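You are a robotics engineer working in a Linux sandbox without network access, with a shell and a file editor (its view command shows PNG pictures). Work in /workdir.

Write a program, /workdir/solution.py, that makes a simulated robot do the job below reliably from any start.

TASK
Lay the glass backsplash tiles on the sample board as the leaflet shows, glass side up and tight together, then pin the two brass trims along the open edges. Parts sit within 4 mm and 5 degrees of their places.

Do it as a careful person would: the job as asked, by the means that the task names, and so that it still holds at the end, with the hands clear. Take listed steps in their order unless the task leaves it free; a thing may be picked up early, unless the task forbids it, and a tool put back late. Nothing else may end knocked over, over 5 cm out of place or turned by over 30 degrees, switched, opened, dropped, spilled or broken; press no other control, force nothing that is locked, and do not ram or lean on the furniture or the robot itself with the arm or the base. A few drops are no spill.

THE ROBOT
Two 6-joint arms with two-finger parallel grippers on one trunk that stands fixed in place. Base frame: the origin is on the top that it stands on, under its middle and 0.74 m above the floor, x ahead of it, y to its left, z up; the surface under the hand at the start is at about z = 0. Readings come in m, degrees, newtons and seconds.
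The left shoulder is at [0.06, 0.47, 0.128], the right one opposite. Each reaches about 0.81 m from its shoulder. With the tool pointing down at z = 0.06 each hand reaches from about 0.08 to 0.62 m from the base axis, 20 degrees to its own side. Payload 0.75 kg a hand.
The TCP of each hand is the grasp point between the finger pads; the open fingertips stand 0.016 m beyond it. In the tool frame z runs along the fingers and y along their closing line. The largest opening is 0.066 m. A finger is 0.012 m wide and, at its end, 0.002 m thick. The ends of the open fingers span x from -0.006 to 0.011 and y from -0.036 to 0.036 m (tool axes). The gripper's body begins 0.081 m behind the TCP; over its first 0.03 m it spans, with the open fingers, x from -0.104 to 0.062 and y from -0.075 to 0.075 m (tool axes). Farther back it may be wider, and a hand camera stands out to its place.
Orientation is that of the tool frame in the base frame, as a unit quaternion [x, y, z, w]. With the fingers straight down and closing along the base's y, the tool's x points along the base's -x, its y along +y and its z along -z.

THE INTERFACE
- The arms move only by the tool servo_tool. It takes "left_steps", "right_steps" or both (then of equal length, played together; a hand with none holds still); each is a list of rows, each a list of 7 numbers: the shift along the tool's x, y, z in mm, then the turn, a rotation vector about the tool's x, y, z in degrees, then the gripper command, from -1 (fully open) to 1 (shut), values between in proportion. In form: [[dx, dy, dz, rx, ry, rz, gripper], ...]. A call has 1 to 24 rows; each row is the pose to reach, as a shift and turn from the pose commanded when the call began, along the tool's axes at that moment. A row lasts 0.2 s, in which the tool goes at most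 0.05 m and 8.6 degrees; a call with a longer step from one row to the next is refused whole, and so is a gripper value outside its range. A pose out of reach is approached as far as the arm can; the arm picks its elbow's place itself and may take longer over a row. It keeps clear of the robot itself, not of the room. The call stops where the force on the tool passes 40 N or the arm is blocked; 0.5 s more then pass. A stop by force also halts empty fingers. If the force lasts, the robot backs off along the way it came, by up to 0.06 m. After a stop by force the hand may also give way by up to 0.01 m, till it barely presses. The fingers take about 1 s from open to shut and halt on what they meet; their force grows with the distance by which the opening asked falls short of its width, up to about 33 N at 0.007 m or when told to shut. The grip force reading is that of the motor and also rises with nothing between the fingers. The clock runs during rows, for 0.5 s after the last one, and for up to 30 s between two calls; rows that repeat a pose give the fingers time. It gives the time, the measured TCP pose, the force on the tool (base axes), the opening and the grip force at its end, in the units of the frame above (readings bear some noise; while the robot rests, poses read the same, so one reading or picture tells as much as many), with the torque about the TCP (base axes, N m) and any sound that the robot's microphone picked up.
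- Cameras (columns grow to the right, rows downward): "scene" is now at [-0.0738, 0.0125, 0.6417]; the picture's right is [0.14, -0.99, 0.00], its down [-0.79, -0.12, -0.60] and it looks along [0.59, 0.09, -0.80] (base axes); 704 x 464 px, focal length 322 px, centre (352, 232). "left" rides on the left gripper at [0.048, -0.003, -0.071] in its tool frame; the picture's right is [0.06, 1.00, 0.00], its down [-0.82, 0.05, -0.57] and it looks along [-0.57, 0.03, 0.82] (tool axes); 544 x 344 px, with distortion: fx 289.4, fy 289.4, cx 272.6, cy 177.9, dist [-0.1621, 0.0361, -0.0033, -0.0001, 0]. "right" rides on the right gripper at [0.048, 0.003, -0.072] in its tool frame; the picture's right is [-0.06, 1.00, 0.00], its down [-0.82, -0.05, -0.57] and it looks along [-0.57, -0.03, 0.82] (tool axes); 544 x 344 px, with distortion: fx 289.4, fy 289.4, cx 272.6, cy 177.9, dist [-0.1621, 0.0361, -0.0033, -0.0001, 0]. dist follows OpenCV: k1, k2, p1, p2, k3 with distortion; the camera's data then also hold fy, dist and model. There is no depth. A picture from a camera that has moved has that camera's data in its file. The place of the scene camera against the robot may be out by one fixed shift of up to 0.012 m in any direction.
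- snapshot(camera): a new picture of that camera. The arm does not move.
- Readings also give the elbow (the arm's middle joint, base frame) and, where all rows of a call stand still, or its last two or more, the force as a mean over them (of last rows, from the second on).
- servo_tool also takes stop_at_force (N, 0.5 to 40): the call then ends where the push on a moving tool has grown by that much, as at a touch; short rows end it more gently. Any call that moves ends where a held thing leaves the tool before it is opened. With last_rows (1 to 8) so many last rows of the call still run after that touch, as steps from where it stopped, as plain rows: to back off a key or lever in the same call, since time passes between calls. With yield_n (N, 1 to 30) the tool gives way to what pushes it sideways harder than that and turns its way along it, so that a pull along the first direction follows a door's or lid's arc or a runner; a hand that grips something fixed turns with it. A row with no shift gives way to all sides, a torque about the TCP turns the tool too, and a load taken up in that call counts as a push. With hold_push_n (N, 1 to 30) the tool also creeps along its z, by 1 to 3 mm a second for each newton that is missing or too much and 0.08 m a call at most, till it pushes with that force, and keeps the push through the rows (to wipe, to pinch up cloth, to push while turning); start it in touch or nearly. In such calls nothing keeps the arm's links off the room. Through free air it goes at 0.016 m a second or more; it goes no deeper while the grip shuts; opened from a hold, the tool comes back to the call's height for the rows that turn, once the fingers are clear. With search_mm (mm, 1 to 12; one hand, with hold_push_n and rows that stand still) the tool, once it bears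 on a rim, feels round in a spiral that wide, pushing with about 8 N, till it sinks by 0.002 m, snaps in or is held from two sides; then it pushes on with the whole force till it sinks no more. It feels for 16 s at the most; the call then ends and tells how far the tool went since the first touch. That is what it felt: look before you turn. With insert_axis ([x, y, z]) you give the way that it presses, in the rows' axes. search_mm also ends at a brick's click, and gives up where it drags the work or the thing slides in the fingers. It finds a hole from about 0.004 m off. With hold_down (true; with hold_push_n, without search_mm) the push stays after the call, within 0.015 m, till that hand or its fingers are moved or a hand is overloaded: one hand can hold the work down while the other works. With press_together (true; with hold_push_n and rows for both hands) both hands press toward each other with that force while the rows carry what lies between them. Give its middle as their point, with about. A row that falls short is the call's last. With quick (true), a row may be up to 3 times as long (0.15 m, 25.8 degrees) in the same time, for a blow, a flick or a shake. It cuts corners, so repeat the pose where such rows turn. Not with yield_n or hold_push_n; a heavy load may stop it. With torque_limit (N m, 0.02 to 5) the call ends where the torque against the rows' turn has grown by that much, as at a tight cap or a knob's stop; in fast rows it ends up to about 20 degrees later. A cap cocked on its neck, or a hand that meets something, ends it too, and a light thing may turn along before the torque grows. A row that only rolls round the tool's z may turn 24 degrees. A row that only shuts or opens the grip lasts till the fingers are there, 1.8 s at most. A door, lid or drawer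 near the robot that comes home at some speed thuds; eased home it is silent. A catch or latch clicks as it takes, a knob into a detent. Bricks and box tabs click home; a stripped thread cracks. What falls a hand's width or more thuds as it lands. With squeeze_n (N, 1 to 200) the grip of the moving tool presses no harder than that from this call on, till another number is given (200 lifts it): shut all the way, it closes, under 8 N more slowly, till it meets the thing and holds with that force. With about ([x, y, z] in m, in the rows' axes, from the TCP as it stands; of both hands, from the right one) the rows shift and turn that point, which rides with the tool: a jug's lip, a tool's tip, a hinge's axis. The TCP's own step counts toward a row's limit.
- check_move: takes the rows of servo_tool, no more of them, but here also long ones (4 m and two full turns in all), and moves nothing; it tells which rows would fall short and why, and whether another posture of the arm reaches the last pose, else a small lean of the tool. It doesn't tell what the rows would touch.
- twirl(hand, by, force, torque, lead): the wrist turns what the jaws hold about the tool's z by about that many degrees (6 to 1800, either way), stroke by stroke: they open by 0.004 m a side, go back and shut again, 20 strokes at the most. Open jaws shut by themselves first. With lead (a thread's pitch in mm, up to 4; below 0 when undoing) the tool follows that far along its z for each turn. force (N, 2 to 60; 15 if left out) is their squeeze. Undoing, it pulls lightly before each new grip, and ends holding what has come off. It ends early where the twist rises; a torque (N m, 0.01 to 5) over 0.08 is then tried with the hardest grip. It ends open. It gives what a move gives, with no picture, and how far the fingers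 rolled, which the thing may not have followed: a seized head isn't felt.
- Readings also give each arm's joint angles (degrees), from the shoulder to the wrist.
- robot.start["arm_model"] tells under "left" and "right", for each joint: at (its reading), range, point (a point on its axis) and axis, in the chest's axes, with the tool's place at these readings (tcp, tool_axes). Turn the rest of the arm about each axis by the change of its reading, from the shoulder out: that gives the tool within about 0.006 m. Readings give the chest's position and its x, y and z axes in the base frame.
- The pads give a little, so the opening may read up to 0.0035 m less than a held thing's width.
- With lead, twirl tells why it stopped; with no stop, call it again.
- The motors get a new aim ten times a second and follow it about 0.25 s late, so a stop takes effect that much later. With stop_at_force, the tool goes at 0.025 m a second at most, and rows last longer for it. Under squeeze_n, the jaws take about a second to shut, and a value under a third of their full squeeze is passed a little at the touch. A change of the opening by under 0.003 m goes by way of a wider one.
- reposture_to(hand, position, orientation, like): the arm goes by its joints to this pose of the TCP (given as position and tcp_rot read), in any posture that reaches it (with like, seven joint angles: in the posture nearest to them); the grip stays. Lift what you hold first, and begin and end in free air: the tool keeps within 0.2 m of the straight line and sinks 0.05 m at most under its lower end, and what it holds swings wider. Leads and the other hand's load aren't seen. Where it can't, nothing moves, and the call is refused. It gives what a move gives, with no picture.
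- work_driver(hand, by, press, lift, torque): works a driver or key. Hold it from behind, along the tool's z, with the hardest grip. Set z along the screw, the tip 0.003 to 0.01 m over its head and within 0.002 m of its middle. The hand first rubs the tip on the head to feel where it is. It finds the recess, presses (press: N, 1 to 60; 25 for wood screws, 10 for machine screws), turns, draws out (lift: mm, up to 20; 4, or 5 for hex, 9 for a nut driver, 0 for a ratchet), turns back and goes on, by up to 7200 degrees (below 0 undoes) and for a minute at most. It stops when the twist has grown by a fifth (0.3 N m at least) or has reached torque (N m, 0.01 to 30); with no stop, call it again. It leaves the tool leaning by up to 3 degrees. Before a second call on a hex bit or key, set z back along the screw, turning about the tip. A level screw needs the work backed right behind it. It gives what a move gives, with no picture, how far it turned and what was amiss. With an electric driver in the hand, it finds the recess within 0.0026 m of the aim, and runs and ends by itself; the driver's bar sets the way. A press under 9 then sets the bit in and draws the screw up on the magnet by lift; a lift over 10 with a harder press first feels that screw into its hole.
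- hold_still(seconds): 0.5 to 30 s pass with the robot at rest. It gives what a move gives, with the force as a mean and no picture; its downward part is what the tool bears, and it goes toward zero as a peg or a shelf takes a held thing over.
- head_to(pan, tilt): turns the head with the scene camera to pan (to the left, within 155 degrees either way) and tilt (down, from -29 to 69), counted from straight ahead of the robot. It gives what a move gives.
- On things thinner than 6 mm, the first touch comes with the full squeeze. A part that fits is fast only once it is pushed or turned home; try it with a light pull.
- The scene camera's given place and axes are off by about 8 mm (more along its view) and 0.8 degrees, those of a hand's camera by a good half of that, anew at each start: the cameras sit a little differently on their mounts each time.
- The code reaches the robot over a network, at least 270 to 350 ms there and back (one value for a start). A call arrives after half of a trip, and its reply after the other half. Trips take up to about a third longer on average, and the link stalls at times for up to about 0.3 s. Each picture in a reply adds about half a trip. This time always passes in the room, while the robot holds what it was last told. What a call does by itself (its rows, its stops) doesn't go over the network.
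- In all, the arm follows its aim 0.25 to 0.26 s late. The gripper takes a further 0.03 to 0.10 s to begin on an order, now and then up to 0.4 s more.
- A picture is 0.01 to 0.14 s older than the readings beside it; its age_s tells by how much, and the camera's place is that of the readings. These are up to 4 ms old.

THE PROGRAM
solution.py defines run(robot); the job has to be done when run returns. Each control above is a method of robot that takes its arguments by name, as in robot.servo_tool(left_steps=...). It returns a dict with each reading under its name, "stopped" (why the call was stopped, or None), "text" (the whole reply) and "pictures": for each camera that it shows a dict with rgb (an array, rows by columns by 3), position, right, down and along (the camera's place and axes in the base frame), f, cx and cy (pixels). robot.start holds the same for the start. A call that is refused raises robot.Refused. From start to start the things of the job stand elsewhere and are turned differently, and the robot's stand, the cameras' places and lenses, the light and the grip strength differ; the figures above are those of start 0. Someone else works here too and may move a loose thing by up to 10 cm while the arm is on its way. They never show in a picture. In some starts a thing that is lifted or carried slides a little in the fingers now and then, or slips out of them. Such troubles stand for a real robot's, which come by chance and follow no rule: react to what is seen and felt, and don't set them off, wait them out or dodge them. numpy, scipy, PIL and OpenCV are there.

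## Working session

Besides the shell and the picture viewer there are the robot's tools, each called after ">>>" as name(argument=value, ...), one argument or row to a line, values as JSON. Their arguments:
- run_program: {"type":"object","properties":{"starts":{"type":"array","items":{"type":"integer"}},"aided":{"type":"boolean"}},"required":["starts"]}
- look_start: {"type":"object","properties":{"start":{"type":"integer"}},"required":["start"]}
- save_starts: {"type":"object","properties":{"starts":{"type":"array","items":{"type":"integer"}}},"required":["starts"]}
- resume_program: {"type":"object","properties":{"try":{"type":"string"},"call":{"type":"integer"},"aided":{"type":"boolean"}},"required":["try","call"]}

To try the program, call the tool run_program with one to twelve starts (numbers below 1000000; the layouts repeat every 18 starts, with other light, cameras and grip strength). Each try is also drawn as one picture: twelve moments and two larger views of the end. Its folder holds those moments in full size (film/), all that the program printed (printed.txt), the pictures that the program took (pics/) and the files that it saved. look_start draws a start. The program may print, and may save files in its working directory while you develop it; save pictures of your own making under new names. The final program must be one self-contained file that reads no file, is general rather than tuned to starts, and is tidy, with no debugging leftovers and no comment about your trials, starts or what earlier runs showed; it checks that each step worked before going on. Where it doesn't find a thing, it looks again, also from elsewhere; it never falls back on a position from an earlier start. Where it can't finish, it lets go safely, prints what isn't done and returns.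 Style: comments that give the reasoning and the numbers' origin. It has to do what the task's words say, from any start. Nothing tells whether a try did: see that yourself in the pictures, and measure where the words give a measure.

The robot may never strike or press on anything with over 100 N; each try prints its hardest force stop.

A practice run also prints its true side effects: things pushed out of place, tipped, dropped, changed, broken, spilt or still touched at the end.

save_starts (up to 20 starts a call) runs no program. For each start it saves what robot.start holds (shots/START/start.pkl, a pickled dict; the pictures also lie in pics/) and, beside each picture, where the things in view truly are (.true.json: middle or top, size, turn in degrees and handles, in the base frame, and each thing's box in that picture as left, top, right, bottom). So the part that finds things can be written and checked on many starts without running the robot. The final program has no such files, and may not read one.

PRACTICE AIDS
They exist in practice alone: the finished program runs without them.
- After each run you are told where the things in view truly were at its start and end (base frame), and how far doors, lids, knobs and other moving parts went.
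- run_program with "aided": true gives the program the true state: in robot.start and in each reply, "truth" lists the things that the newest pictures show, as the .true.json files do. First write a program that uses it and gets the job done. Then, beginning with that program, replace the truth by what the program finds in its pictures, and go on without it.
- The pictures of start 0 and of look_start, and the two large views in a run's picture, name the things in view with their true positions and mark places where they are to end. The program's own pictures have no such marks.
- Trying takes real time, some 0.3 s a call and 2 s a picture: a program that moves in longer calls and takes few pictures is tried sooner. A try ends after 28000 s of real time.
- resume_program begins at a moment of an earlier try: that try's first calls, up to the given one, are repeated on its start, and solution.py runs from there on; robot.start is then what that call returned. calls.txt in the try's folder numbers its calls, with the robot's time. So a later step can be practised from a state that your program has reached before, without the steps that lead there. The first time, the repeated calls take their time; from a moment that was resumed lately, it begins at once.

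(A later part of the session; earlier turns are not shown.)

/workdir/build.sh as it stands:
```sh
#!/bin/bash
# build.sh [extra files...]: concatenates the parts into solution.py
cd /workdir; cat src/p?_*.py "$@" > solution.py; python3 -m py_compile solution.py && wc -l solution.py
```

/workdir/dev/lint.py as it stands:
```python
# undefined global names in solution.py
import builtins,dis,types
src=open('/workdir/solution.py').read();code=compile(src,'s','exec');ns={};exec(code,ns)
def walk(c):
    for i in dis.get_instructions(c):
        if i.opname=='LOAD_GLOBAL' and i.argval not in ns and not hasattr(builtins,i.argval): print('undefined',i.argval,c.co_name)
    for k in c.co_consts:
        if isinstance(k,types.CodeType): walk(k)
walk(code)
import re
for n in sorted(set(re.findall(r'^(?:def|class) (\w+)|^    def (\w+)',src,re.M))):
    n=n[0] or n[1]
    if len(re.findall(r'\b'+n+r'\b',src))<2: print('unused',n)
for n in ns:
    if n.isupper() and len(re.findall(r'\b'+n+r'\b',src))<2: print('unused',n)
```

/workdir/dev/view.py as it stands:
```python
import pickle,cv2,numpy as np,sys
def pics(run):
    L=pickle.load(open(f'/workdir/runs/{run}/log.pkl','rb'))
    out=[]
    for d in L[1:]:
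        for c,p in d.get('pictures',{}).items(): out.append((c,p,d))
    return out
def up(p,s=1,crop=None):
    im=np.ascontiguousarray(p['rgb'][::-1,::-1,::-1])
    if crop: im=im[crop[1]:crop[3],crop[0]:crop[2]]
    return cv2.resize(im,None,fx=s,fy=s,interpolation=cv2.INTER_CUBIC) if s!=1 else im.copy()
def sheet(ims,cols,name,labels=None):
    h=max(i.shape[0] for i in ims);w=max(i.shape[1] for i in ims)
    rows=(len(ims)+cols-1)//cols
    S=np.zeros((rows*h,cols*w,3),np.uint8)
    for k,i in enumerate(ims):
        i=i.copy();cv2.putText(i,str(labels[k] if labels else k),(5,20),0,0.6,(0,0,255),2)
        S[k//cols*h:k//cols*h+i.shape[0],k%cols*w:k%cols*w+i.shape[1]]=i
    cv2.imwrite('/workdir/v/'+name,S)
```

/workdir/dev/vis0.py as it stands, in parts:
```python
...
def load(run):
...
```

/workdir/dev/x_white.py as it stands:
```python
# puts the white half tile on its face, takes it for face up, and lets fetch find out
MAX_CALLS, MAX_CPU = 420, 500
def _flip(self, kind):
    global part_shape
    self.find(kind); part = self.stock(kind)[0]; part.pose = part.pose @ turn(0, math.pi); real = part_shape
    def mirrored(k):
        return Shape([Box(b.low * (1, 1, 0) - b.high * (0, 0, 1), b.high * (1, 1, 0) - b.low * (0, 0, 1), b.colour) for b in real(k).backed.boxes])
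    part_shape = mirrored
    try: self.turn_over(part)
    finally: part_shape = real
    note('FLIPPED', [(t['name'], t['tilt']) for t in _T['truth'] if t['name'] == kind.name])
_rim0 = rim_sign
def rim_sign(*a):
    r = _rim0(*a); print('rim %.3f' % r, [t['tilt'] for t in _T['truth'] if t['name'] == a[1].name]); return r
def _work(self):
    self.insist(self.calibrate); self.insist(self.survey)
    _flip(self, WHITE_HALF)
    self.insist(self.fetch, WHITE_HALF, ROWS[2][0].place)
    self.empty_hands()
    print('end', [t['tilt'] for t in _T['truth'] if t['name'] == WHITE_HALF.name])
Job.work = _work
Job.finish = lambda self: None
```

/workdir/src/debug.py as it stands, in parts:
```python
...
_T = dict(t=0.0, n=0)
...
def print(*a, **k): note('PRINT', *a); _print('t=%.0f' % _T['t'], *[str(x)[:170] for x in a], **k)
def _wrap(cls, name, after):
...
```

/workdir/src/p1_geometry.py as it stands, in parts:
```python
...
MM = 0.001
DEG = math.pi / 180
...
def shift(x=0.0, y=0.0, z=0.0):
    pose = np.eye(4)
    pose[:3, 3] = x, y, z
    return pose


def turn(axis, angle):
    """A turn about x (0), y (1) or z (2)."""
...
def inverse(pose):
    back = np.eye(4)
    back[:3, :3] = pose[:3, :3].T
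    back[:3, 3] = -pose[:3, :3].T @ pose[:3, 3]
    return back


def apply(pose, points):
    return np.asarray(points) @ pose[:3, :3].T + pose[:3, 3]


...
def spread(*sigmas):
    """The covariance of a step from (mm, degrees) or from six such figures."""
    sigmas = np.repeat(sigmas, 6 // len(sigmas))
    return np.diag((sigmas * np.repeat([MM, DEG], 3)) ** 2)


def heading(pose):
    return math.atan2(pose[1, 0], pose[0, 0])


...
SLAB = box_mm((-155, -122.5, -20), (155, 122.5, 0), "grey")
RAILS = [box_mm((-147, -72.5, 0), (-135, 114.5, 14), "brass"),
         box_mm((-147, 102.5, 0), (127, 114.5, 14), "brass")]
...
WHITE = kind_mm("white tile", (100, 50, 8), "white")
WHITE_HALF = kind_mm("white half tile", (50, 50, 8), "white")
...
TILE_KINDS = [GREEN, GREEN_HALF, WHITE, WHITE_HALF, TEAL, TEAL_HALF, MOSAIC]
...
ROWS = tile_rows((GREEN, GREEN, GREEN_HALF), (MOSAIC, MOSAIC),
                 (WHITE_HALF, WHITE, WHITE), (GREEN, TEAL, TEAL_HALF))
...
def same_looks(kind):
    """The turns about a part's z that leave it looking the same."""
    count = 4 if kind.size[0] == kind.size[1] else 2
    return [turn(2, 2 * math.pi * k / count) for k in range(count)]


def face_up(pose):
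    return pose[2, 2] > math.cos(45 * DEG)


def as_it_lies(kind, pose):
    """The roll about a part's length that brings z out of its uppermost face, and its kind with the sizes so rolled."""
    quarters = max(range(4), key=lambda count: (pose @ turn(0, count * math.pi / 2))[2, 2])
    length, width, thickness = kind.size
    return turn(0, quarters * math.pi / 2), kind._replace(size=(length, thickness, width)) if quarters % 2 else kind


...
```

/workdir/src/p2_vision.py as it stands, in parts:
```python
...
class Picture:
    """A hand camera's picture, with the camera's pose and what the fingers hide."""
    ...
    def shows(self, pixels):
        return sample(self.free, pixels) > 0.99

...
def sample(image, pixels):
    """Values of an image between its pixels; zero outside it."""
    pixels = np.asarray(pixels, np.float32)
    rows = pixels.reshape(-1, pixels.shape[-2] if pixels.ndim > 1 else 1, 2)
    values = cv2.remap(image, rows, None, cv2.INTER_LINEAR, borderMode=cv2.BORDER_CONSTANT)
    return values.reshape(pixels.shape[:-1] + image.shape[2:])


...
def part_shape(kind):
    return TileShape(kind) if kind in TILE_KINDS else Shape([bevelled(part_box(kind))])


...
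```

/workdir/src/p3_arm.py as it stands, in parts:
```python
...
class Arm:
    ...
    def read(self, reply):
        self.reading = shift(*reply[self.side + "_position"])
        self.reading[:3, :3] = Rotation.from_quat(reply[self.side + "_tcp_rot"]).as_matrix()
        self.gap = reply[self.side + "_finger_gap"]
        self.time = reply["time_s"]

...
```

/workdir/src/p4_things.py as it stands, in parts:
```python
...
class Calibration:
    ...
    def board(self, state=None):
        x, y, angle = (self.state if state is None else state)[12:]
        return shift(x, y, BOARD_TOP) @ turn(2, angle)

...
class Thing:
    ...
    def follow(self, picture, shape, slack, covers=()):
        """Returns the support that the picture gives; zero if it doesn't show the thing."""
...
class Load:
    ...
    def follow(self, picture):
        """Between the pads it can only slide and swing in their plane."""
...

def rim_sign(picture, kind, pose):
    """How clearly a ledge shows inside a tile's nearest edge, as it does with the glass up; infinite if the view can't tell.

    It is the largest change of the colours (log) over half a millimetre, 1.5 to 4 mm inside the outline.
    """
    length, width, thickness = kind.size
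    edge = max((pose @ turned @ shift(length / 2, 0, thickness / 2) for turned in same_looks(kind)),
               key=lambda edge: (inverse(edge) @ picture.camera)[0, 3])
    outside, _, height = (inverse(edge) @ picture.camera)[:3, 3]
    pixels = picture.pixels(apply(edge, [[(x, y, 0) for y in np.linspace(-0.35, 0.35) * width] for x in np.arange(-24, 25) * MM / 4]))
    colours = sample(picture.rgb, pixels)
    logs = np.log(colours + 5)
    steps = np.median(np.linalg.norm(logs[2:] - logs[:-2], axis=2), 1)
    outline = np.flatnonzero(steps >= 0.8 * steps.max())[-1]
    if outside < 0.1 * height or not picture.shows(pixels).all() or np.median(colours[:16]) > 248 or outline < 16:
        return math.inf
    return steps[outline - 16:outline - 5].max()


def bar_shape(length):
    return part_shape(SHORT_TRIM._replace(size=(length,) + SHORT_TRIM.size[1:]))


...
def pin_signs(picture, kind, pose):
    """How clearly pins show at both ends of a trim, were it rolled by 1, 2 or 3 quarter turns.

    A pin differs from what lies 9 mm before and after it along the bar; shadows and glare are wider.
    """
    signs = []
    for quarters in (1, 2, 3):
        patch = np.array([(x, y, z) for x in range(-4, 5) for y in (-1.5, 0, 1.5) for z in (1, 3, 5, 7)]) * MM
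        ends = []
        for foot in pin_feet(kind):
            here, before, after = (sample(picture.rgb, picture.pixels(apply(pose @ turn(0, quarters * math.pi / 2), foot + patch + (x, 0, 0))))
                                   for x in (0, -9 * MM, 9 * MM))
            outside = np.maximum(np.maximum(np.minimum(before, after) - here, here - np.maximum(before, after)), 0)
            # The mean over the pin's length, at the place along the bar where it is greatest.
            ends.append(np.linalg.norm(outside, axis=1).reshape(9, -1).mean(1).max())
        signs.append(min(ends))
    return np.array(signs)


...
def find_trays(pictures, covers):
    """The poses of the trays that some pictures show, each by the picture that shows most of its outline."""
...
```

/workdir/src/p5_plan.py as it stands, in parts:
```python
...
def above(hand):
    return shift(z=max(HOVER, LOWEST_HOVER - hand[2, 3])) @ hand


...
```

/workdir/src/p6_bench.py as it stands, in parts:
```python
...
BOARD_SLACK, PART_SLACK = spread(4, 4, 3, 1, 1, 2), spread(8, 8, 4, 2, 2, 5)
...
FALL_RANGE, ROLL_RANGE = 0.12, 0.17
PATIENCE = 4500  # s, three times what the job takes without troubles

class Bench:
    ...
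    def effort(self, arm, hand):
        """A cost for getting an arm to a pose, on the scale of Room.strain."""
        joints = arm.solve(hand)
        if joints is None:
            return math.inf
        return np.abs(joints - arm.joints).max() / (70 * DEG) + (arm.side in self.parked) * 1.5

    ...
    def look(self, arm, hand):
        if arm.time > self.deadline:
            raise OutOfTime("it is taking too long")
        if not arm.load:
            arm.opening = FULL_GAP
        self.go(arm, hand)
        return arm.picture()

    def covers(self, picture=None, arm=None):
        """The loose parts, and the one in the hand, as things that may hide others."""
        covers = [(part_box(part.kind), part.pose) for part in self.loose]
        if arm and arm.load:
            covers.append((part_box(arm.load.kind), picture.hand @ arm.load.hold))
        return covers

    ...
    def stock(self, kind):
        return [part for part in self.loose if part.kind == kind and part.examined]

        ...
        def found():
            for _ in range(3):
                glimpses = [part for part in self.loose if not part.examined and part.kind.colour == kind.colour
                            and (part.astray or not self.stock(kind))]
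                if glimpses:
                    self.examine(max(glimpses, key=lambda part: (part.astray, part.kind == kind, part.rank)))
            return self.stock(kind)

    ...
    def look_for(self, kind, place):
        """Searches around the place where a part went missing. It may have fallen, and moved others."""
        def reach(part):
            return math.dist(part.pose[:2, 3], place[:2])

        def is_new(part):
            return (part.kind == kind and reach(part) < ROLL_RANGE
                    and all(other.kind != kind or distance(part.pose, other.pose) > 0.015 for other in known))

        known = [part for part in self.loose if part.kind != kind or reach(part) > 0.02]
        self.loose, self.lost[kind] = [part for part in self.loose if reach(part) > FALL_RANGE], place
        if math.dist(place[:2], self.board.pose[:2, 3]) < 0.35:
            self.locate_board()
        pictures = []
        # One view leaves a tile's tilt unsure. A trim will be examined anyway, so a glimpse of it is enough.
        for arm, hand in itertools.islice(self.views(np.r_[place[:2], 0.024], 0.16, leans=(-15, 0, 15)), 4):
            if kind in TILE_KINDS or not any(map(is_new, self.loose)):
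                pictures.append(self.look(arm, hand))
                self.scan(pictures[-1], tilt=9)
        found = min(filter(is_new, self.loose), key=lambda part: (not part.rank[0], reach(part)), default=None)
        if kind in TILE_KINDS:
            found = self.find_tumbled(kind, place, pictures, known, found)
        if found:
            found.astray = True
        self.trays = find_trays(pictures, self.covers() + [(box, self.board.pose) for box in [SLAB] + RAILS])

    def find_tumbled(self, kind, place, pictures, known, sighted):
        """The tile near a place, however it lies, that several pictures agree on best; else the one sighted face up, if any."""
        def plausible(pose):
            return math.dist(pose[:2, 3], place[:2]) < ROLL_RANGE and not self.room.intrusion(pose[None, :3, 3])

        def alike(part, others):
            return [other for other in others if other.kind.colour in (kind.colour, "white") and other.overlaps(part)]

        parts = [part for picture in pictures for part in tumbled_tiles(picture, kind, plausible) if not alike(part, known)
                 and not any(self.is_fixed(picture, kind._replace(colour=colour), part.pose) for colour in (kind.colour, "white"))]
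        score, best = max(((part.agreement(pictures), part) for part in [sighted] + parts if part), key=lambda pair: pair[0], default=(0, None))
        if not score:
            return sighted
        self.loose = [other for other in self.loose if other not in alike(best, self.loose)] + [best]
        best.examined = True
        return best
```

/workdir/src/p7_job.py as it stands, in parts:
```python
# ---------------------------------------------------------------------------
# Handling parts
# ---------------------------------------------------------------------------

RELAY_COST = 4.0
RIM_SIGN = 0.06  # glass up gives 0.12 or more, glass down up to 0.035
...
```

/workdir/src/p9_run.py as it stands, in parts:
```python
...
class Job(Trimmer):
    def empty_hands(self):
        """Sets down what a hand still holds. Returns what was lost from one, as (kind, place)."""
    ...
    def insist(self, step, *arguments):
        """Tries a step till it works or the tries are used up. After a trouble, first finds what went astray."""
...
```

>>> run_program(
  starts=[6,22,0,12],
  aided=true,
)

```text
start 6: the program ran to its end; ended at 305 s after 125 calls; force stops 0; side effects: none; picture: runs/036_start6/film.png
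truly, at the start (base frame, m): sample board middle [0.379, 0.07, 0.017], turned -6.0 degrees; green tile middle [0.495, 0.464, 0.026], turned -100.0 degrees; green tile middle [0.416, 0.479, 0.026], turned -100.0 degrees; green half tile middle [0.395, 0.361, 0.026], turned -100.0 degrees; blue mosaic strip middle [0.326, -0.239, 0.026], turned -89.0 degrees; blue mosaic strip middle [0.381, -0.238, 0.026], turned -89.0 degrees; white half tile middle [0.316, 0.375, 0.026], turned -100.0 degrees; white tile middle [0.445, -0.234, 0.026], turned -89.0 degrees; white tile middle [0.338, 0.493, 0.026], turned -100.0 degrees; green tile middle [0.26, -0.237, 0.026], turned -89.0 degrees; teal tile middle [0.259, 0.507, 0.026], turned -100.0 degrees; teal half tile middle [0.474, 0.346, 0.026], turned -100.0 degrees; short brass trim middle [0.347, -0.34, 0.028], turned 1.0 degrees; long brass trim middle [0.385, -0.459, 0.019], turned 145.0 degrees; trim board middle [0.346, -0.29, 0.015], turned -89.0 degrees; tile board middle [0.379, 0.44, 0.011], turned -100.0 degrees
truly, at the end (base frame, m): sample board middle [0.379, 0.07, 0.017], turned -6.0 degrees; blue mosaic strip middle [0.326, -0.239, 0.026], turned -89.0 degrees; blue mosaic strip middle [0.381, -0.238, 0.026], turned -89.0 degrees; white half tile middle [0.27, -0.008, 0.024], turned 114.0 degrees; white tile middle [0.445, -0.234, 0.026], turned -89.0 degrees; green tile middle [0.26, -0.237, 0.026], turned -89.0 degrees; short brass trim middle [0.347, -0.34, 0.028], turned 1.0 degrees; long brass trim middle [0.385, -0.459, 0.019], turned 145.0 degrees; trim board middle [0.346, -0.29, 0.015], turned -89.0 degrees; candelabra stand middle [0.275, 0.06, -0.177], turned -90.0 degrees; round vase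 middle [0.65, -0.56, 0.095], turned 110.0 degrees; leaflet middle [0.673, 0.074, 0.133], turned -89.0 degrees; candle board middle [0.275, -0.255, -0.271], turned -90.0 degrees
t=205 rim 0.012 [180]
t=287 rim inf [0]
t=305 end [0]
calls 125 pics 43 sim s 305.1 cpu 37

start 22: the program ran to its end; ended at 358 s after 232 calls; force stops 0; side effects: none; picture: runs/036_start22/film.png
truly, at the start (base frame, m): sample board middle [0.302, 0.061, 0.017], turned -98.0 degrees; green tile middle [0.464, 0.527, 0.026], turned -81.0 degrees; green tile middle [0.385, 0.514, 0.026], turned -81.0 degrees; green half tile middle [0.404, 0.396, 0.026], turned -81.0 degrees; white half tile middle [0.325, 0.384, 0.026], turned -81.0 degrees; white tile middle [0.34, -0.198, 0.026], turned -91.0 degrees; white tile middle [0.306, 0.502, 0.026], turned -81.0 degrees; green tile middle [0.155, -0.194, 0.026], turned -91.0 degrees; teal half tile middle [0.483, 0.408, 0.026], turned -81.0 degrees; long brass trim middle [0.237, -0.351, 0.028], turned -1.0 degrees; trim board middle [0.239, -0.251, 0.015], turned -91.0 degrees; leaflet middle [0.574, 0.092, 0.133], turned -90.0 degrees; tile board middle [0.363, 0.465, 0.011], turned -81.0 degrees
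truly, at the end (base frame, m): sample board middle [0.302, 0.061, 0.017], turned -98.0 degrees; green tile middle [0.464, 0.527, 0.026], turned -81.0 degrees; green tile middle [0.385, 0.514, 0.026], turned -81.0 degrees; blue mosaic strip middle [0.22, -0.198, 0.026], turned -91.0 degrees; blue mosaic strip middle [0.275, -0.199, 0.026], turned -91.0 degrees; white half tile middle [0.227, 0.07, 0.024], turned 111.0 degrees; white tile middle [0.34, -0.198, 0.026], turned -91.0 degrees; white tile middle [0.306, 0.502, 0.026], turned -81.0 degrees; green tile middle [0.155, -0.194, 0.026], turned -91.0 degrees; short brass trim middle [0.238, -0.435, 0.012], turned -19.0 degrees; long brass trim middle [0.237, -0.351, 0.028], turned -1.0 degrees; trim board middle [0.239, -0.251, 0.015], turned -91.0 degrees; round vase middle [0.55, -0.56, 0.095], turned 110.0 degrees; leaflet middle [0.574, 0.092, 0.133], turned -90.0 degrees; candelabra stand middle [0.175, 0.06, -0.177], turned -90.0 degrees; scroll arm middle [0.175, 0.338, -0.231], turned -90.0 degrees
t=238 rim 0.011 [180]
t=338 rim 0.531 [0]
t=358 end [0]
calls 232 pics 43 sim s 357.6 cpu 37

start 0: the program ran to its end; ended at 227 s after 97 calls; force stops 0; side effects: none; picture: runs/036_start0/film.png
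truly, at the start (base frame, m): sample board middle [0.367, 0.111, 0.017], turned -79.0 degrees; green tile middle [0.601, 0.578, 0.026], turned -88.0 degrees; green tile middle [0.521, 0.576, 0.026], turned -88.0 degrees; green half tile middle [0.524, 0.456, 0.026], turned -88.0 degrees; blue mosaic strip middle [0.367, -0.155, 0.026], turned -88.0 degrees; blue mosaic strip middle [0.422, -0.154, 0.026], turned -88.0 degrees; white half tile middle [0.444, 0.453, 0.026], turned -88.0 degrees; white tile middle [0.487, -0.149, 0.026], turned -88.0 degrees; white tile middle [0.441, 0.573, 0.026], turned -88.0 degrees; green tile middle [0.302, -0.154, 0.026], turned -88.0 degrees; teal tile middle [0.361, 0.571, 0.026], turned -88.0 degrees; teal half tile middle [0.604, 0.458, 0.026], turned -88.0 degrees; short brass trim middle [0.339, -0.294, 0.026], turned -23.0 degrees; long brass trim middle [0.345, -0.397, 0.012], turned 174.0 degrees; trim board middle [0.388, -0.207, 0.015], turned -88.0 degrees; tile board middle [0.492, 0.53, 0.011], turned -88.0 degrees
truly, at the end (base frame, m): sample board middle [0.367, 0.111, 0.017], turned -79.0 degrees; green tile middle [0.521, 0.576, 0.026], turned -88.0 degrees; green half tile middle [0.524, 0.456, 0.026], turned -88.0 degrees; blue mosaic strip middle [0.367, -0.155, 0.026], turned -88.0 degrees; blue mosaic strip middle [0.422, -0.154, 0.026], turned -88.0 degrees; white half tile middle [0.347, 0.142, 0.024], turned 41.0 degrees; white tile middle [0.487, -0.149, 0.026], turned -88.0 degrees; white tile middle [0.441, 0.573, 0.026], turned -88.0 degrees; green tile middle [0.302, -0.154, 0.026], turned -88.0 degrees; teal tile middle [0.361, 0.571, 0.026], turned -88.0 degrees; short brass trim middle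 [0.339, -0.294, 0.026], turned -23.0 degrees; long brass trim middle [0.345, -0.397, 0.012], turned 174.0 degrees; trim board middle [0.388, -0.207, 0.015], turned -88.0 degrees; leaflet middle [0.678, 0.165, 0.133], turned -91.0 degrees; round vase middle [0.65, -0.51, 0.095], turned 110.0 degrees; tile board middle [0.492, 0.53, 0.011], turned -88.0 degrees
t=206 rim 0.741 [180]
t=226 end [180]
calls 97 pics 35 sim s 226.5 cpu 18

start 12: the program ran to its end; ended at 141 s after 63 calls; force stops 0; side effects: none; picture: runs/036_start12/film.png
truly, at the start (base frame, m): sample board middle [0.302, 0.107, 0.017], turned -4.0 degrees; green tile middle [0.459, 0.454, 0.026], turned -85.0 degrees; green tile middle [0.379, 0.447, 0.026], turned -85.0 degrees; green half tile middle [0.389, 0.328, 0.026], turned -85.0 degrees; blue mosaic strip middle [0.318, -0.209, 0.026], turned -93.0 degrees; blue mosaic strip middle [0.373, -0.212, 0.026], turned -93.0 degrees; white half tile middle [0.309, 0.321, 0.026], turned -85.0 degrees; white tile middle [0.438, -0.212, 0.026], turned -93.0 degrees; white tile middle [0.299, 0.44, 0.026], turned -85.0 degrees; teal half tile middle [0.469, 0.334, 0.026], turned -85.0 degrees; short brass trim middle [0.332, -0.312, 0.028], turned -3.0 degrees; long brass trim middle [0.375, -0.435, 0.019], turned -144.0 degrees; tile board middle [0.353, 0.4, 0.011], turned -85.0 degrees; trim board middle [0.335, -0.262, 0.015], turned -93.0 degrees; leaflet middle [0.668, 0.071, 0.133], turned -91.0 degrees
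truly, at the end (base frame, m): sample board middle [0.302, 0.107, 0.017], turned -4.0 degrees; green tile middle [0.379, 0.447, 0.026], turned -85.0 degrees; green half tile middle [0.389, 0.328, 0.026], turned -85.0 degrees; blue mosaic strip middle [0.318, -0.209, 0.026], turned -93.0 degrees; blue mosaic strip middle [0.373, -0.212, 0.026], turned -93.0 degrees; white half tile middle [0.31, 0.334, 0.026], turned -88.0 degrees; white tile middle [0.438, -0.212, 0.026], turned -93.0 degrees; white tile middle [0.299, 0.44, 0.026], turned -85.0 degrees; green tile middle [0.253, -0.202, 0.026], turned -93.0 degrees; teal half tile middle [0.469, 0.334, 0.026], turned -85.0 degrees; short brass trim middle [0.332, -0.312, 0.028], turned -3.0 degrees; long brass trim middle [0.375, -0.435, 0.019], turned -144.0 degrees; tile board middle [0.353, 0.4, 0.011], turned -85.0 degrees; trim board middle [0.335, -0.262, 0.015], turned -93.0 degrees; scroll arm middle [0.275, 0.338, -0.231], turned -90.0 degrees; scroll arm middle [0.375, 0.338, -0.231], turned -90.0 degrees
t=140 Stopped, because the left arm stopped in row 9 (left hand): the held thing left the tool; the commanded pose is now the measured one. Not in place: green tile, green tile, green half tile, blue mosaic strip, blue mosaic strip, white half tile, white tile, white tile, green tile, teal tile, teal half tile, short brass
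calls 63 pics 27 sim s 140.4 cpu 14
```

```bash
cd /workdir; export OMP_NUM_THREADS=1; tail -8 runs/036_start0/notes.txt | cut -c1-200; tail -5 runs/036_start12/notes.txt | cut -c1-200; timeout 100 python3 dev/show.py 036_start0 32,33,036_start12/25,26 2 1.3 nodots
```

```text
81 t=189 p30 turn_over SAVE turned
81 t=189 p30 FLIPPED [('white half tile', 180)]
89 t=206 p33 PRINT rim 0.741 [180]
92 t=213 p33 pick True left white half tile [299. -22.  30.] lean 8 gap 48.3
92 t=213 p33 insist SAVE fetch white half tile
96 t=223 p34 lower [ 3.4 -1.3  5.6 -0.1 -1.2  0.1]
97 t=226 p34 set_down [-40. -15.   4.   0.   0.  30.]
97 t=226 p34 PRINT end [180]
55 t=123 p24 survey wall 0.680 white tile? [562 235  39] | teal half t [465 334  25] | green tile [377 448  26] | green tile [454 451  33] | green half  [396 321  17] | white half  [306 320  33] | whi
55 t=123 p24 insist SAVE survey 
55 t=123 p24 handover 2.6 left [16. 16.] [379.1 -14.1 205.3] [-39.2  23.3  87.9 -78.9  57.8  56.4] [ 33.2  25.5  92.9  98.2  69.5 -76.3]
63 t=140 p26 [stopped: stopped in row 9 (left hand): the held thing left the tool; the commanded pose is now the measured one]
63 t=140 p26 PRINT Stopped, because the left arm stopped in row 9 (left hand): the held thing left the tool; the commanded pose is now the measured one. Not in place: green tile, green tile, green hal
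```

View /workdir/v/a.png

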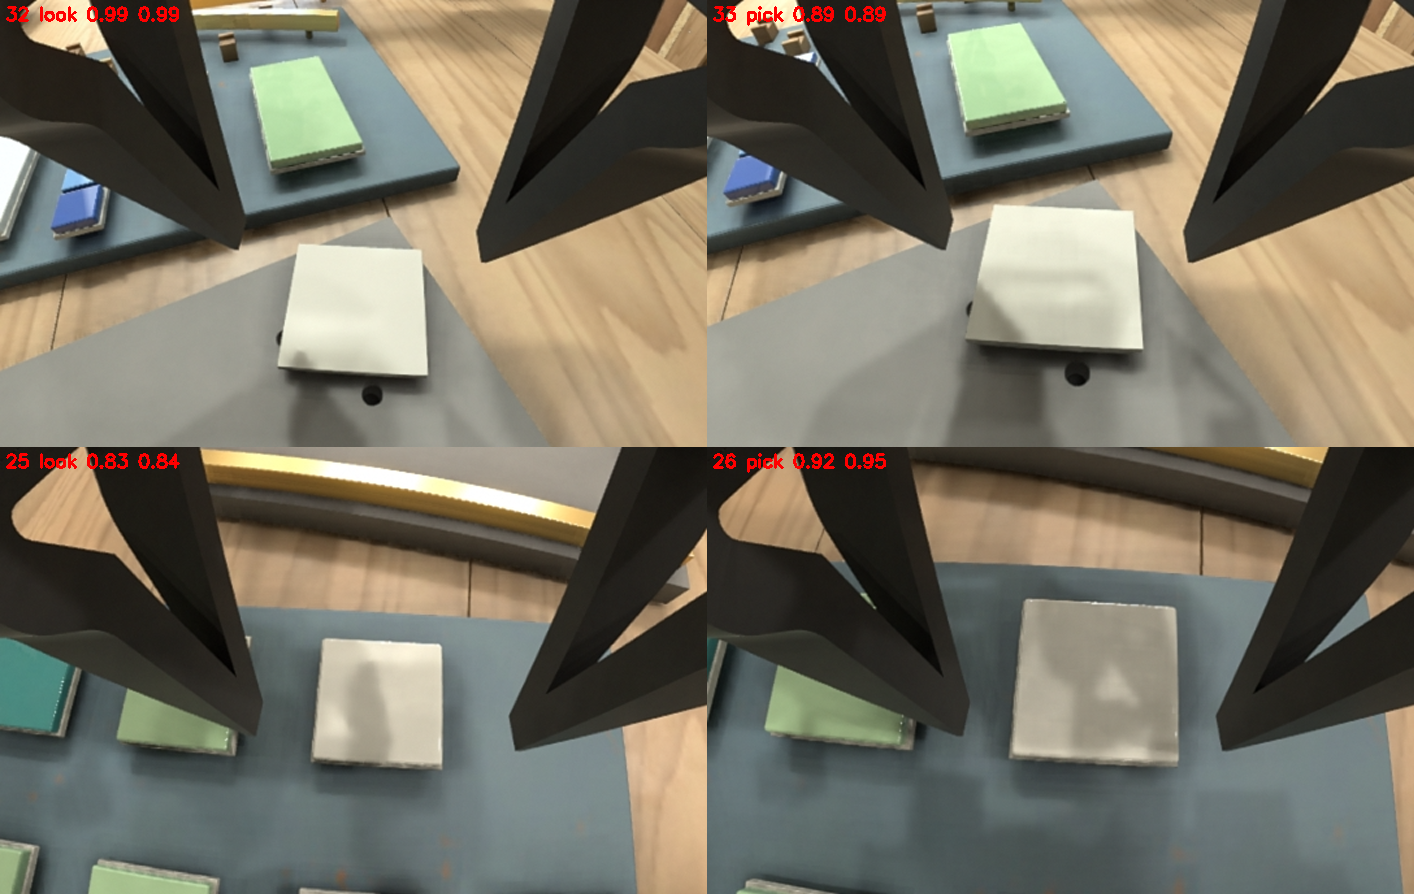

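```bash
cd /workdir; export OMP_NUM_THREADS=1; cp old/src_035/p7_job.py src/p7_job.py; python3 - <<'E'
p='src/p4_things.py'; s=open(p).read()
a=s.index('def rim_sign('); b=s.index('def bar_shape(')
s=s[:a]+'''def rim_sign(picture, kind, pose):
    """How clearly a ledge shows at a tile's nearest end, as it does with the glass up; None if the view can't tell.

    It is the largest change of the colours (log) over half a millimetre, 1.5 to 4 mm inside the outline.
    """
    end = min(tile_ends(kind, pose), key=lambda end: (inverse(end) @ picture.camera)[0, 3])
    inside, _, height = (inverse(end) @ picture.camera)[:3, 3]
    band = [[(x, y, 0) for y in np.linspace(-0.35, 0.35) * kind.size[1]] for x in np.arange(24, -25, -1) * MM / 4]
    pixels = picture.pixels(apply(end, band))
    colours = sample(picture.rgb, pixels)
    logs = np.log(colours + 5)
    steps = np.median(np.linalg.norm(logs[2:] - logs[:-2], axis=2), 1)
    outline = np.flatnonzero(steps >= 0.8 * steps.max())[-1]
    # A steeper view hides the ledge, a flatter one shows a backing's side, and glare wipes out either.
    telling = 0.13 < -inside / height < 0.33 and picture.shows(pixels).all() and np.median(colours[:16].min(2)) < 248
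    return steps[outline - 16:outline - 5].max() if telling and outline >= 16 else None


'''+s[b:]
open(p,'w').write(s)
p='src/p1_geometry.py'; s=open(p).read()
s=s.replace('''

# ---------------------------------------------------------------------------
# The arms. Link''','''

def tile_ends(kind, pose):
    """Poses in the middle of the upper edge at each end of a tile, with x pointing over it and z out of its upper face."""
    roll, lying = as_it_lies(kind, pose)
    return [pose @ roll @ turned @ shift(-lying.size[0] / 2, 0, lying.size[2] / 2) for turned in same_looks(lying)]


# ---------------------------------------------------------------------------
# The arms. Link''')
open(p,'w').write(s)
p='src/p6_bench.py'; s=open(p).read()
s=s.replace('''        self.trays = find_trays(pictures, self.covers() + [(box, self.board.pose) for box in [SLAB] + RAILS])
''','''        self.trays = find_trays(pictures, self.covers() + [(box, self.board.pose) for box in [SLAB] + RAILS])
        if found and kind.colour == "white" and abs(found.pose[2, 2]) > math.cos(35 * DEG):
            self.check_side(found)

    def check_side(self, part):
        """White glass and a backing differ only by their rims, so look down past a tile's ends from close by."""
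        # Leaning back by 7 degrees gives the line of sight the slope that rim_sign needs.
        views = [view for end in tile_ends(part.kind, part.pose)
                 for view in self.views(end[:3, 3], above(end)[2, 3], [heading(end)], [math.asin(end[2, 0]) / DEG - 7])]
        verdicts = []
        for arm, hand in sorted(views, key=lambda view: self.effort(*view))[:3]:
            picture = self.look(arm, hand)
            if part.follow(picture, part_shape(part.kind), PART_SLACK) and (sign := rim_sign(picture, part.kind, part.pose)):
                verdicts.append(sign > RIM_SIGN)
        if verdicts.count(face_up(part.pose)) < len(verdicts) / 2:
            part.pose, part.covariance = part.pose @ turn(0, math.pi), spread(4, 2)
''')
s=s.replace('''PATIENCE =''','''RIM_SIGN = 0.06  # a tile gives 0.12 or more with its glass up, and up to 0.035 with its glass down
PATIENCE =''')
open(p,'w').write(s)
p='dev/x_white.py'; s=open(p).read()
s=s[:s.index('_rim0 =')]+'''_rim0 = rim_sign
def rim_sign(*a):
    r = _rim0(*a); _T.setdefault('rims', []).append(r and round(float(r), 3)); return r
def _said(j, r, p):
    t = min((t for t in _T['truth'] if t['name'] == p.kind.name), key=lambda t: math.dist(t['centre'], p.pose[:3, 3]))
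    print(p.kind.name, _T.pop('rims', []), 'up %.0f true tilt' % p.pose[2, 2], t['tilt'])
_wrap(Job, 'check_side', _said)
def _flipped(self):
    if not _T.get('flipped'):
        _flip(self, WHITE_HALF); _T['flipped'] = True
def _work(self):
    self.insist(self.calibrate); self.insist(self.survey)
    for part in self.stock(WHITE): self.look_for(WHITE, part.pose[:3, 3])
    self.insist(_flipped, self)
    self.look_for(WHITE_HALF, self.loose.pop().pose[:3, 3])
    self.insist(self.fetch, WHITE_HALF, ROWS[2][0].place)
    self.empty_hands()
    self.look_for(WHITE_HALF, self.loose.pop().pose[:3, 3])
Job.work = _work
Job.finish = lambda self: None
'''
open(p,'w').write(s)
E
cat > /tmp/d.py <<'E'
exec(open('/workdir/dev/t.py').read())
O=pickle.load(open('/tmp/white.pkl','rb'))
K={k.name:k for k in TILE_KINDS}
def pic(o):
    p=o['p'];d=dict(p['data']);d['rgb']=cv2.imdecode(d['rgb'],1);return Picture(d,p['mount'],p['hand'],p['gap'],p.get('cast'))
R={}
for o in O:
    k=K[o['name']];f=rim_sign(pic(o),k,o['pose']) or math.inf
    R.setdefault((o['where'].endswith('pick'),o['tilt']>100,'half' in o['name']),[]).append(f)
for k in sorted(R):
    v=np.sort(R[k]);print('close %s down %s half %s'%k,len(v),'no verdict',np.isinf(v).sum(),np.round(v[np.isfinite(v)][:14],3).tolist())
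E
timeout 200 python3 /tmp/d.py; ./build.sh; python3 dev/lint.py; ./build.sh src/debug.py dev/x_white.py
```

```text
close False down False half False 103 no verdict 103 []
close False down False half True 43 no verdict 29 [0.025, 0.038, 0.121, 0.142, 0.165, 0.181, 0.259, 0.267, 0.268, 0.287, 0.316, 0.342, 0.362, 0.493]
close False down True half True 8 no verdict 5 [0.005, 0.013, 0.021]
close True down False half False 102 no verdict 101 [0.138]
close True down False half True 42 no verdict 8 [0.183, 0.195, 0.201, 0.202, 0.203, 0.209, 0.212, 0.213, 0.218, 0.22, 0.227, 0.229, 0.249, 0.258]
close True down True half True 7 no verdict 3 [0.007, 0.009, 0.01, 0.013]
2505 solution.py
2689 solution.py
```

```bash
cd /workdir; export OMP_NUM_THREADS=1; cat > /tmp/e.py <<'E'
exec(open('/workdir/dev/t.py').read())
O=pickle.load(open('/tmp/white.pkl','rb'))
K={k.name:k for k in TILE_KINDS}
def pic(o):
    p=o['p'];d=dict(p['data']);d['rgb']=cv2.imdecode(d['rgb'],1);return Picture(d,p['mount'],p['hand'],p['gap'],p.get('cast'))
for o in O:
    kind=K[o['name']];P=pic(o);f=rim_sign(P,kind,o['pose'])
    if f and f<0.15:
        end = min(tile_ends(kind, o['pose']), key=lambda end: (inverse(end) @ P.camera)[0, 3])
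        band = [[(x, y, 0) for y in np.linspace(-0.35, 0.35) * kind.size[1]] for x in np.arange(16, -25, -2) * MM / 4]
        c=sample(P.rgb,P.pixels(apply(end,band)))
        print(o['run'],o['i'],o['tilt'],'%.3f'%f,np.median(c[...,1],1).astype(int).tolist())
E
timeout 200 python3 /tmp/e.py
```

```text
024_start37 67 0 0.142 [252, 246, 228, 213, 200, 194, 157, 118, 113, 117, 120, 123, 125, 128, 129, 131, 132, 135, 138, 140, 140]
025_start2 77 180 0.007 [252, 253, 254, 253, 254, 253, 228, 160, 129, 129, 129, 131, 132, 137, 142, 145, 148, 155, 160, 164, 169]
030_start0 11 180 0.021 [192, 192, 192, 192, 192, 192, 193, 193, 193, 168, 122, 87, 84, 87, 90, 92, 94, 97, 98, 99, 100]
035_start0 109 0 0.121 [229, 229, 228, 229, 229, 227, 211, 174, 130, 98, 84, 78, 68, 58, 58, 61, 63, 67, 71, 74, 83]
035_start10 145 0 0.138 [251, 233, 220, 215, 202, 195, 185, 156, 118, 102, 101, 102, 104, 106, 108, 110, 112, 117, 120, 122, 126]
035_start12 96 0 0.038 [216, 216, 215, 215, 217, 208, 179, 140, 117, 110, 99, 94, 105, 111, 115, 120, 125, 130, 140, 157, 171]
035_start22 121 180 0.013 [226, 226, 226, 226, 226, 217, 175, 116, 94, 97, 101, 107, 114, 119, 124, 129, 133, 135, 137, 140, 144]
035_start22 122 180 0.010 [210, 214, 218, 221, 223, 224, 208, 136, 98, 100, 106, 114, 121, 126, 129, 134, 137, 141, 144, 147, 147]
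035_start22 141 180 0.005 [254, 254, 254, 254, 254, 248, 206, 138, 107, 108, 112, 116, 121, 125, 129, 132, 134, 136, 139, 142, 144]
035_start22 142 180 0.013 [222, 223, 224, 224, 225, 227, 212, 148, 103, 99, 101, 103, 106, 108, 109, 111, 115, 118, 121, 123, 125]
035_start5 106 0 0.025 [240, 240, 240, 240, 238, 230, 200, 150, 126, 121, 110, 103, 109, 112, 118, 125, 133, 138, 141, 143, 144]
035_start6 101 180 0.009 [202, 202, 202, 203, 202, 202, 165, 102, 104, 106, 111, 114, 117, 120, 124, 126, 127, 130, 129, 131, 136]
```

```bash
cd /workdir; export OMP_NUM_THREADS=1; python3 - <<'E'
p='src/p6_bench.py'; s=open(p).read()
a=s.index('        verdicts = []'); b=s.index('    def find_tumbled')
s=s[:a]+'''        signs = []
        for arm, hand in sorted(views, key=lambda view: self.effort(*view)):
            picture = self.look(arm, hand)
            if part.follow(picture, part_shape(part.kind), PART_SLACK) and (sign := rim_sign(picture, part.kind, part.pose)):
                signs.append(sign)
                if sign > RIM_SIGN:
                    break
        # One ledge proves the glass to be up, but one end without may merely lie in shadow.
        glass_up = max(signs, default=0) > RIM_SIGN or (len(signs) < 2 and face_up(part.pose))
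        if glass_up != face_up(part.pose):
            part.pose, part.covariance = part.pose @ turn(0, math.pi), spread(4, 2)

'''+s[b:]
s=s.replace("# a tile gives 0.12 or more with its glass up, and up to 0.035 with its glass down","# a ledge in the light gives 0.12 or more, a backing's edge up to 0.035")
open(p,'w').write(s)
E
./build.sh; python3 dev/lint.py; ./build.sh src/debug.py dev/x_white.py
```

```text
2509 solution.py
2693 solution.py
```

>>> run_program(
  starts=[6,22,0,12,5],
  aided=true,
)

```text
start 6: the program ran to its end; ended at 459 s after 154 calls; force stops 0; side effects: none; picture: runs/037_start6/film.png
truly, at the start (base frame, m): sample board middle [0.379, 0.07, 0.017], turned -6.0 degrees; green tile middle [0.495, 0.464, 0.026], turned -100.0 degrees; green tile middle [0.416, 0.479, 0.026], turned -100.0 degrees; green half tile middle [0.395, 0.361, 0.026], turned -100.0 degrees; blue mosaic strip middle [0.326, -0.239, 0.026], turned -89.0 degrees; blue mosaic strip middle [0.381, -0.238, 0.026], turned -89.0 degrees; white half tile middle [0.316, 0.375, 0.026], turned -100.0 degrees; white tile middle [0.445, -0.234, 0.026], turned -89.0 degrees; white tile middle [0.338, 0.493, 0.026], turned -100.0 degrees; green tile middle [0.26, -0.237, 0.026], turned -89.0 degrees; teal tile middle [0.259, 0.507, 0.026], turned -100.0 degrees; teal half tile middle [0.474, 0.346, 0.026], turned -100.0 degrees; short brass trim middle [0.347, -0.34, 0.028], turned 1.0 degrees; long brass trim middle [0.385, -0.459, 0.019], turned 145.0 degrees; trim board middle [0.346, -0.29, 0.015], turned -89.0 degrees; tile board middle [0.379, 0.44, 0.011], turned -100.0 degrees
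truly, at the end (base frame, m): sample board middle [0.379, 0.07, 0.017], turned -6.0 degrees; blue mosaic strip middle [0.326, -0.239, 0.026], turned -89.0 degrees; blue mosaic strip middle [0.381, -0.238, 0.026], turned -89.0 degrees; white half tile middle [0.271, -0.012, 0.024], turned -66.0 degrees; white tile middle [0.445, -0.234, 0.026], turned -89.0 degrees; green tile middle [0.26, -0.237, 0.026], turned -89.0 degrees; short brass trim middle [0.347, -0.34, 0.028], turned 1.0 degrees; long brass trim middle [0.385, -0.459, 0.019], turned 145.0 degrees; tile board middle [0.379, 0.44, 0.011], turned -100.0 degrees; trim board middle [0.346, -0.29, 0.015], turned -89.0 degrees; candelabra stand middle [0.275, 0.06, -0.177], turned -90.0 degrees; scroll arm middle [0.275, 0.338, -0.231], turned -90.0 degrees; leaflet middle [0.673, 0.074, 0.133], turned -89.0 degrees; scroll arm middle [0.375, 0.338, -0.231], turned -90.0 degrees; scroll arm middle [0.175, 0.338, -0.231], turned -90.0 degrees; candle board middle [0.275, -0.255, -0.271], turned -90.0 degrees
t=184 white tile [0.17] up 1 true tilt 0
t=245 white tile [0.117] up 1 true tilt 0
t=359 white half tile [0.071] up 1 true tilt 180
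t=458 white half tile [0.008, 0.009, 0.073] up 1 true tilt 180
calls 154 pics 59 sim s 458.5 cpu 112

start 22: the program ran to its end; ended at 523 s after 234 calls; force stops 0; side effects: none; picture: runs/037_start22/film.png
truly, at the start (base frame, m): sample board middle [0.302, 0.061, 0.017], turned -98.0 degrees; green tile middle [0.464, 0.527, 0.026], turned -81.0 degrees; green tile middle [0.385, 0.514, 0.026], turned -81.0 degrees; green half tile middle [0.404, 0.396, 0.026], turned -81.0 degrees; white half tile middle [0.325, 0.384, 0.026], turned -81.0 degrees; white tile middle [0.34, -0.198, 0.026], turned -91.0 degrees; white tile middle [0.306, 0.502, 0.026], turned -81.0 degrees; green tile middle [0.155, -0.194, 0.026], turned -91.0 degrees; teal half tile middle [0.483, 0.408, 0.026], turned -81.0 degrees; long brass trim middle [0.237, -0.351, 0.028], turned -1.0 degrees; trim board middle [0.239, -0.251, 0.015], turned -91.0 degrees; leaflet middle [0.574, 0.092, 0.133], turned -90.0 degrees; tile board middle [0.363, 0.465, 0.011], turned -81.0 degrees
truly, at the end (base frame, m): sample board middle [0.302, 0.061, 0.017], turned -98.0 degrees; green tile middle [0.464, 0.527, 0.026], turned -81.0 degrees; green tile middle [0.385, 0.514, 0.026], turned -81.0 degrees; blue mosaic strip middle [0.275, -0.199, 0.026], turned -91.0 degrees; white half tile middle [0.229, 0.066, 0.024], turned 111.0 degrees; white tile middle [0.34, -0.198, 0.026], turned -91.0 degrees; white tile middle [0.306, 0.502, 0.026], turned -81.0 degrees; green tile middle [0.155, -0.194, 0.026], turned -91.0 degrees; short brass trim middle [0.238, -0.435, 0.012], turned -19.0 degrees; long brass trim middle [0.237, -0.351, 0.028], turned -1.0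 degrees; trim board middle [0.239, -0.251, 0.015], turned -91.0 degrees; round vase middle [0.55, -0.56, 0.095], turned 110.0 degrees; candelabra stand middle [0.175, 0.06, -0.177], turned -90.0 degrees; leaflet middle [0.574, 0.092, 0.133], turned -90.0 degrees; scroll arm middle [0.175, 0.338, -0.231], turned -90.0 degrees; tile board middle [0.363, 0.465, 0.011], turned -81.0 degrees
t=189 white tile [0.207] up 1 true tilt 0
t=252 white tile [0.344] up 1 true tilt 0
t=390 white half tile [0.048, 0.054, 0.164] up 1 true tilt 180
t=522 white half tile [0.04, 0.033, 0.032, 0.025] up -1 true tilt 180
calls 234 pics 62 sim s 522.3 cpu 122

start 0: the program ran to its end; ended at 803 s after 241 calls; force stops 0; side effects: none; picture: runs/037_start0/film.png
truly, at the start (base frame, m): sample board middle [0.367, 0.111, 0.017], turned -79.0 degrees; green tile middle [0.601, 0.578, 0.026], turned -88.0 degrees; green tile middle [0.521, 0.576, 0.026], turned -88.0 degrees; green half tile middle [0.524, 0.456, 0.026], turned -88.0 degrees; blue mosaic strip middle [0.367, -0.155, 0.026], turned -88.0 degrees; blue mosaic strip middle [0.422, -0.154, 0.026], turned -88.0 degrees; white half tile middle [0.444, 0.453, 0.026], turned -88.0 degrees; white tile middle [0.487, -0.149, 0.026], turned -88.0 degrees; white tile middle [0.441, 0.573, 0.026], turned -88.0 degrees; green tile middle [0.302, -0.154, 0.026], turned -88.0 degrees; teal tile middle [0.361, 0.571, 0.026], turned -88.0 degrees; teal half tile middle [0.604, 0.458, 0.026], turned -88.0 degrees; short brass trim middle [0.339, -0.294, 0.026], turned -23.0 degrees; long brass trim middle [0.345, -0.397, 0.012], turned 174.0 degrees; trim board middle [0.388, -0.207, 0.015], turned -88.0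 degrees; tile board middle [0.492, 0.53, 0.011], turned -88.0 degrees
truly, at the end (base frame, m): sample board middle [0.367, 0.111, 0.017], turned -79.0 degrees; green tile middle [0.521, 0.576, 0.026], turned -88.0 degrees; green half tile middle [0.524, 0.456, 0.026], turned -88.0 degrees; blue mosaic strip middle [0.367, -0.155, 0.026], turned -88.0 degrees; blue mosaic strip middle [0.422, -0.154, 0.026], turned -88.0 degrees; white half tile middle [0.364, 0.13, 0.024], turned 41.0 degrees; white tile middle [0.487, -0.149, 0.026], turned -88.0 degrees; white tile middle [0.441, 0.573, 0.026], turned -88.0 degrees; green tile middle [0.302, -0.154, 0.026], turned -88.0 degrees; teal tile middle [0.361, 0.571, 0.026], turned -88.0 degrees; short brass trim middle [0.339, -0.294, 0.026], turned -23.0 degrees; long brass trim middle [0.345, -0.397, 0.012], turned 174.0 degrees; leaflet middle [0.678, 0.165, 0.133], turned -91.0 degrees; trim board middle [0.388, -0.207, 0.015], turned -88.0 degrees; round vase middle [0.65, -0.51, 0.095], turned 110.0 degrees; tile board middle [0.492, 0.53, 0.011], turned -88.0 degrees
t=184 white tile [0.226] up 1 true tilt 0
t=244 white tile [0.226] up 1 true tilt 0
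t=399 white half tile [0.013, 0.012, None, 0.013] up -1 true tilt 180
t=455 Trouble: the left hand doesn't see the white half tile held out to it
t=538 Trouble: the left hand doesn't see the white half tile held out to it
t=618 Trouble: the left hand doesn't see the white half tile held out to it
t=803 white half tile [None, 0.063] up 1 true tilt 0
calls 241 pics 80 sim s 802.8 cpu 251

start 12: the program ran to its end; ended at 466 s after 159 calls; force stops 0; side effects: none; picture: runs/037_start12/film.png
truly, at the start (base frame, m): sample board middle [0.302, 0.107, 0.017], turned -4.0 degrees; green tile middle [0.459, 0.454, 0.026], turned -85.0 degrees; green tile middle [0.379, 0.447, 0.026], turned -85.0 degrees; green half tile middle [0.389, 0.328, 0.026], turned -85.0 degrees; blue mosaic strip middle [0.318, -0.209, 0.026], turned -93.0 degrees; blue mosaic strip middle [0.373, -0.212, 0.026], turned -93.0 degrees; white half tile middle [0.309, 0.321, 0.026], turned -85.0 degrees; white tile middle [0.438, -0.212, 0.026], turned -93.0 degrees; white tile middle [0.299, 0.44, 0.026], turned -85.0 degrees; teal half tile middle [0.469, 0.334, 0.026], turned -85.0 degrees; short brass trim middle [0.332, -0.312, 0.028], turned -3.0 degrees; long brass trim middle [0.375, -0.435, 0.019], turned -144.0 degrees; tile board middle [0.353, 0.4, 0.011], turned -85.0 degrees; trim board middle [0.335, -0.262, 0.015], turned -93.0 degrees; leaflet middle [0.668, 0.071, 0.133], turned -91.0 degrees
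truly, at the end (base frame, m): sample board middle [0.302, 0.107, 0.017], turned -4.0 degrees; green half tile middle [0.389, 0.328, 0.026], turned -85.0 degrees; blue mosaic strip middle [0.318, -0.209, 0.026], turned -93.0 degrees; blue mosaic strip middle [0.373, -0.212, 0.026], turned -93.0 degrees; white half tile middle [0.259, 0.062, 0.024], turned -64.0 degrees; green tile middle [0.253, -0.202, 0.026], turned -93.0 degrees; short brass trim middle [0.332, -0.312, 0.028], turned -3.0 degrees; long brass trim middle [0.375, -0.435, 0.019], turned -144.0 degrees; tile board middle [0.353, 0.4, 0.011], turned -85.0 degrees; trim board middle [0.335, -0.262, 0.015], turned -93.0 degrees; candelabra stand middle [0.275, 0.06, -0.177], turned -90.0 degrees; leaflet middle [0.668, 0.071, 0.133], turned -91.0 degrees; scroll arm middle [0.275, 0.338, -0.231], turned -90.0 degrees; scroll arm middle [0.375, 0.338, -0.231], turned -90.0 degrees; scroll arm middle [0.175, 0.338, -0.231], turned -90.0 degrees
t=188 white tile [0.335] up 1 true tilt 0
t=246 white tile [0.193] up 1 true tilt 0
t=372 white half tile [0.037, 0.032, 0.063] up 1 true tilt 180
t=466 white half tile [0.037, 0.008, 0.08] up 1 true tilt 180
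calls 159 pics 62 sim s 465.8 cpu 115

start 5: the program ran to its end; ended at 521 s after 185 calls; force stops 0; side effects: none; picture: runs/037_start5/film.png
truly, at the start (base frame, m): sample board middle [0.35, 0.096, 0.017], turned -86.0 degrees; green tile middle [0.502, 0.522, 0.026], turned -100.0 degrees; green tile middle [0.423, 0.536, 0.026], turned -100.0 degrees; green half tile middle [0.403, 0.418, 0.026], turned -100.0 degrees; blue mosaic strip middle [0.299, -0.212, 0.026], turned -95.0 degrees; blue mosaic strip middle [0.354, -0.217, 0.026], turned -95.0 degrees; white half tile middle [0.324, 0.431, 0.026], turned -100.0 degrees; white tile middle [0.419, -0.219, 0.026], turned -95.0 degrees; white tile middle [0.344, 0.55, 0.026], turned -100.0 degrees; green tile middle [0.234, -0.204, 0.026], turned -95.0 degrees; teal tile middle [0.265, 0.563, 0.026], turned -100.0 degrees; teal half tile middle [0.481, 0.404, 0.026], turned -100.0 degrees; short brass trim middle [0.31, -0.316, 0.028], turned -5.0 degrees; long brass trim middle [0.156, -0.139, 0.012], turned 76.0 degrees; trim board middle [0.315, -0.266, 0.015], turned -95.0 degrees; tile board middle [0.386, 0.497, 0.011], turned -100.0 degrees
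truly, at the end (base frame, m): sample board middle [0.35, 0.096, 0.017], turned -86.0 degrees; green tile middle [0.502, 0.522, 0.026], turned -100.0 degrees; green tile middle [0.423, 0.536, 0.026], turned -100.0 degrees; blue mosaic strip middle [0.299, -0.212, 0.026], turned -95.0 degrees; blue mosaic strip middle [0.354, -0.217, 0.026], turned -95.0 degrees; white half tile middle [0.303, 0.112, 0.024], turned -147.0 degrees; white tile middle [0.419, -0.219, 0.026], turned -95.0 degrees; white tile middle [0.344, 0.55, 0.026], turned -100.0 degrees; green tile middle [0.234, -0.204, 0.026], turned -95.0 degrees; teal tile middle [0.265, 0.563, 0.026], turned -100.0 degrees; short brass trim middle [0.31, -0.316, 0.028], turned -5.0 degrees; long brass trim middle [0.156, -0.139, 0.012], turned 76.0 degrees; trim board middle [0.315, -0.266, 0.015], turned -95.0 degrees; leaflet middle [0.599, 0.116, 0.133], turned -90.0 degrees; round vase middle [0.6, -0.51, 0.095], turned 110.0 degrees; candelabra stand middle [0.225, 0.11, -0.177], turned -90.0 degrees
t=202 white tile [None, 0.45] up 1 true tilt 0
t=334 white half tile [0.014, 0.011, 0.008, 0.006] up -1 true tilt 180
t=364 Trouble: the left hand doesn't see the white half tile held out to it
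t=521 white half tile [0.045, 0.036, 0.284] up 1 true tilt 0
calls 185 pics 68 sim s 520.6 cpu 99
```

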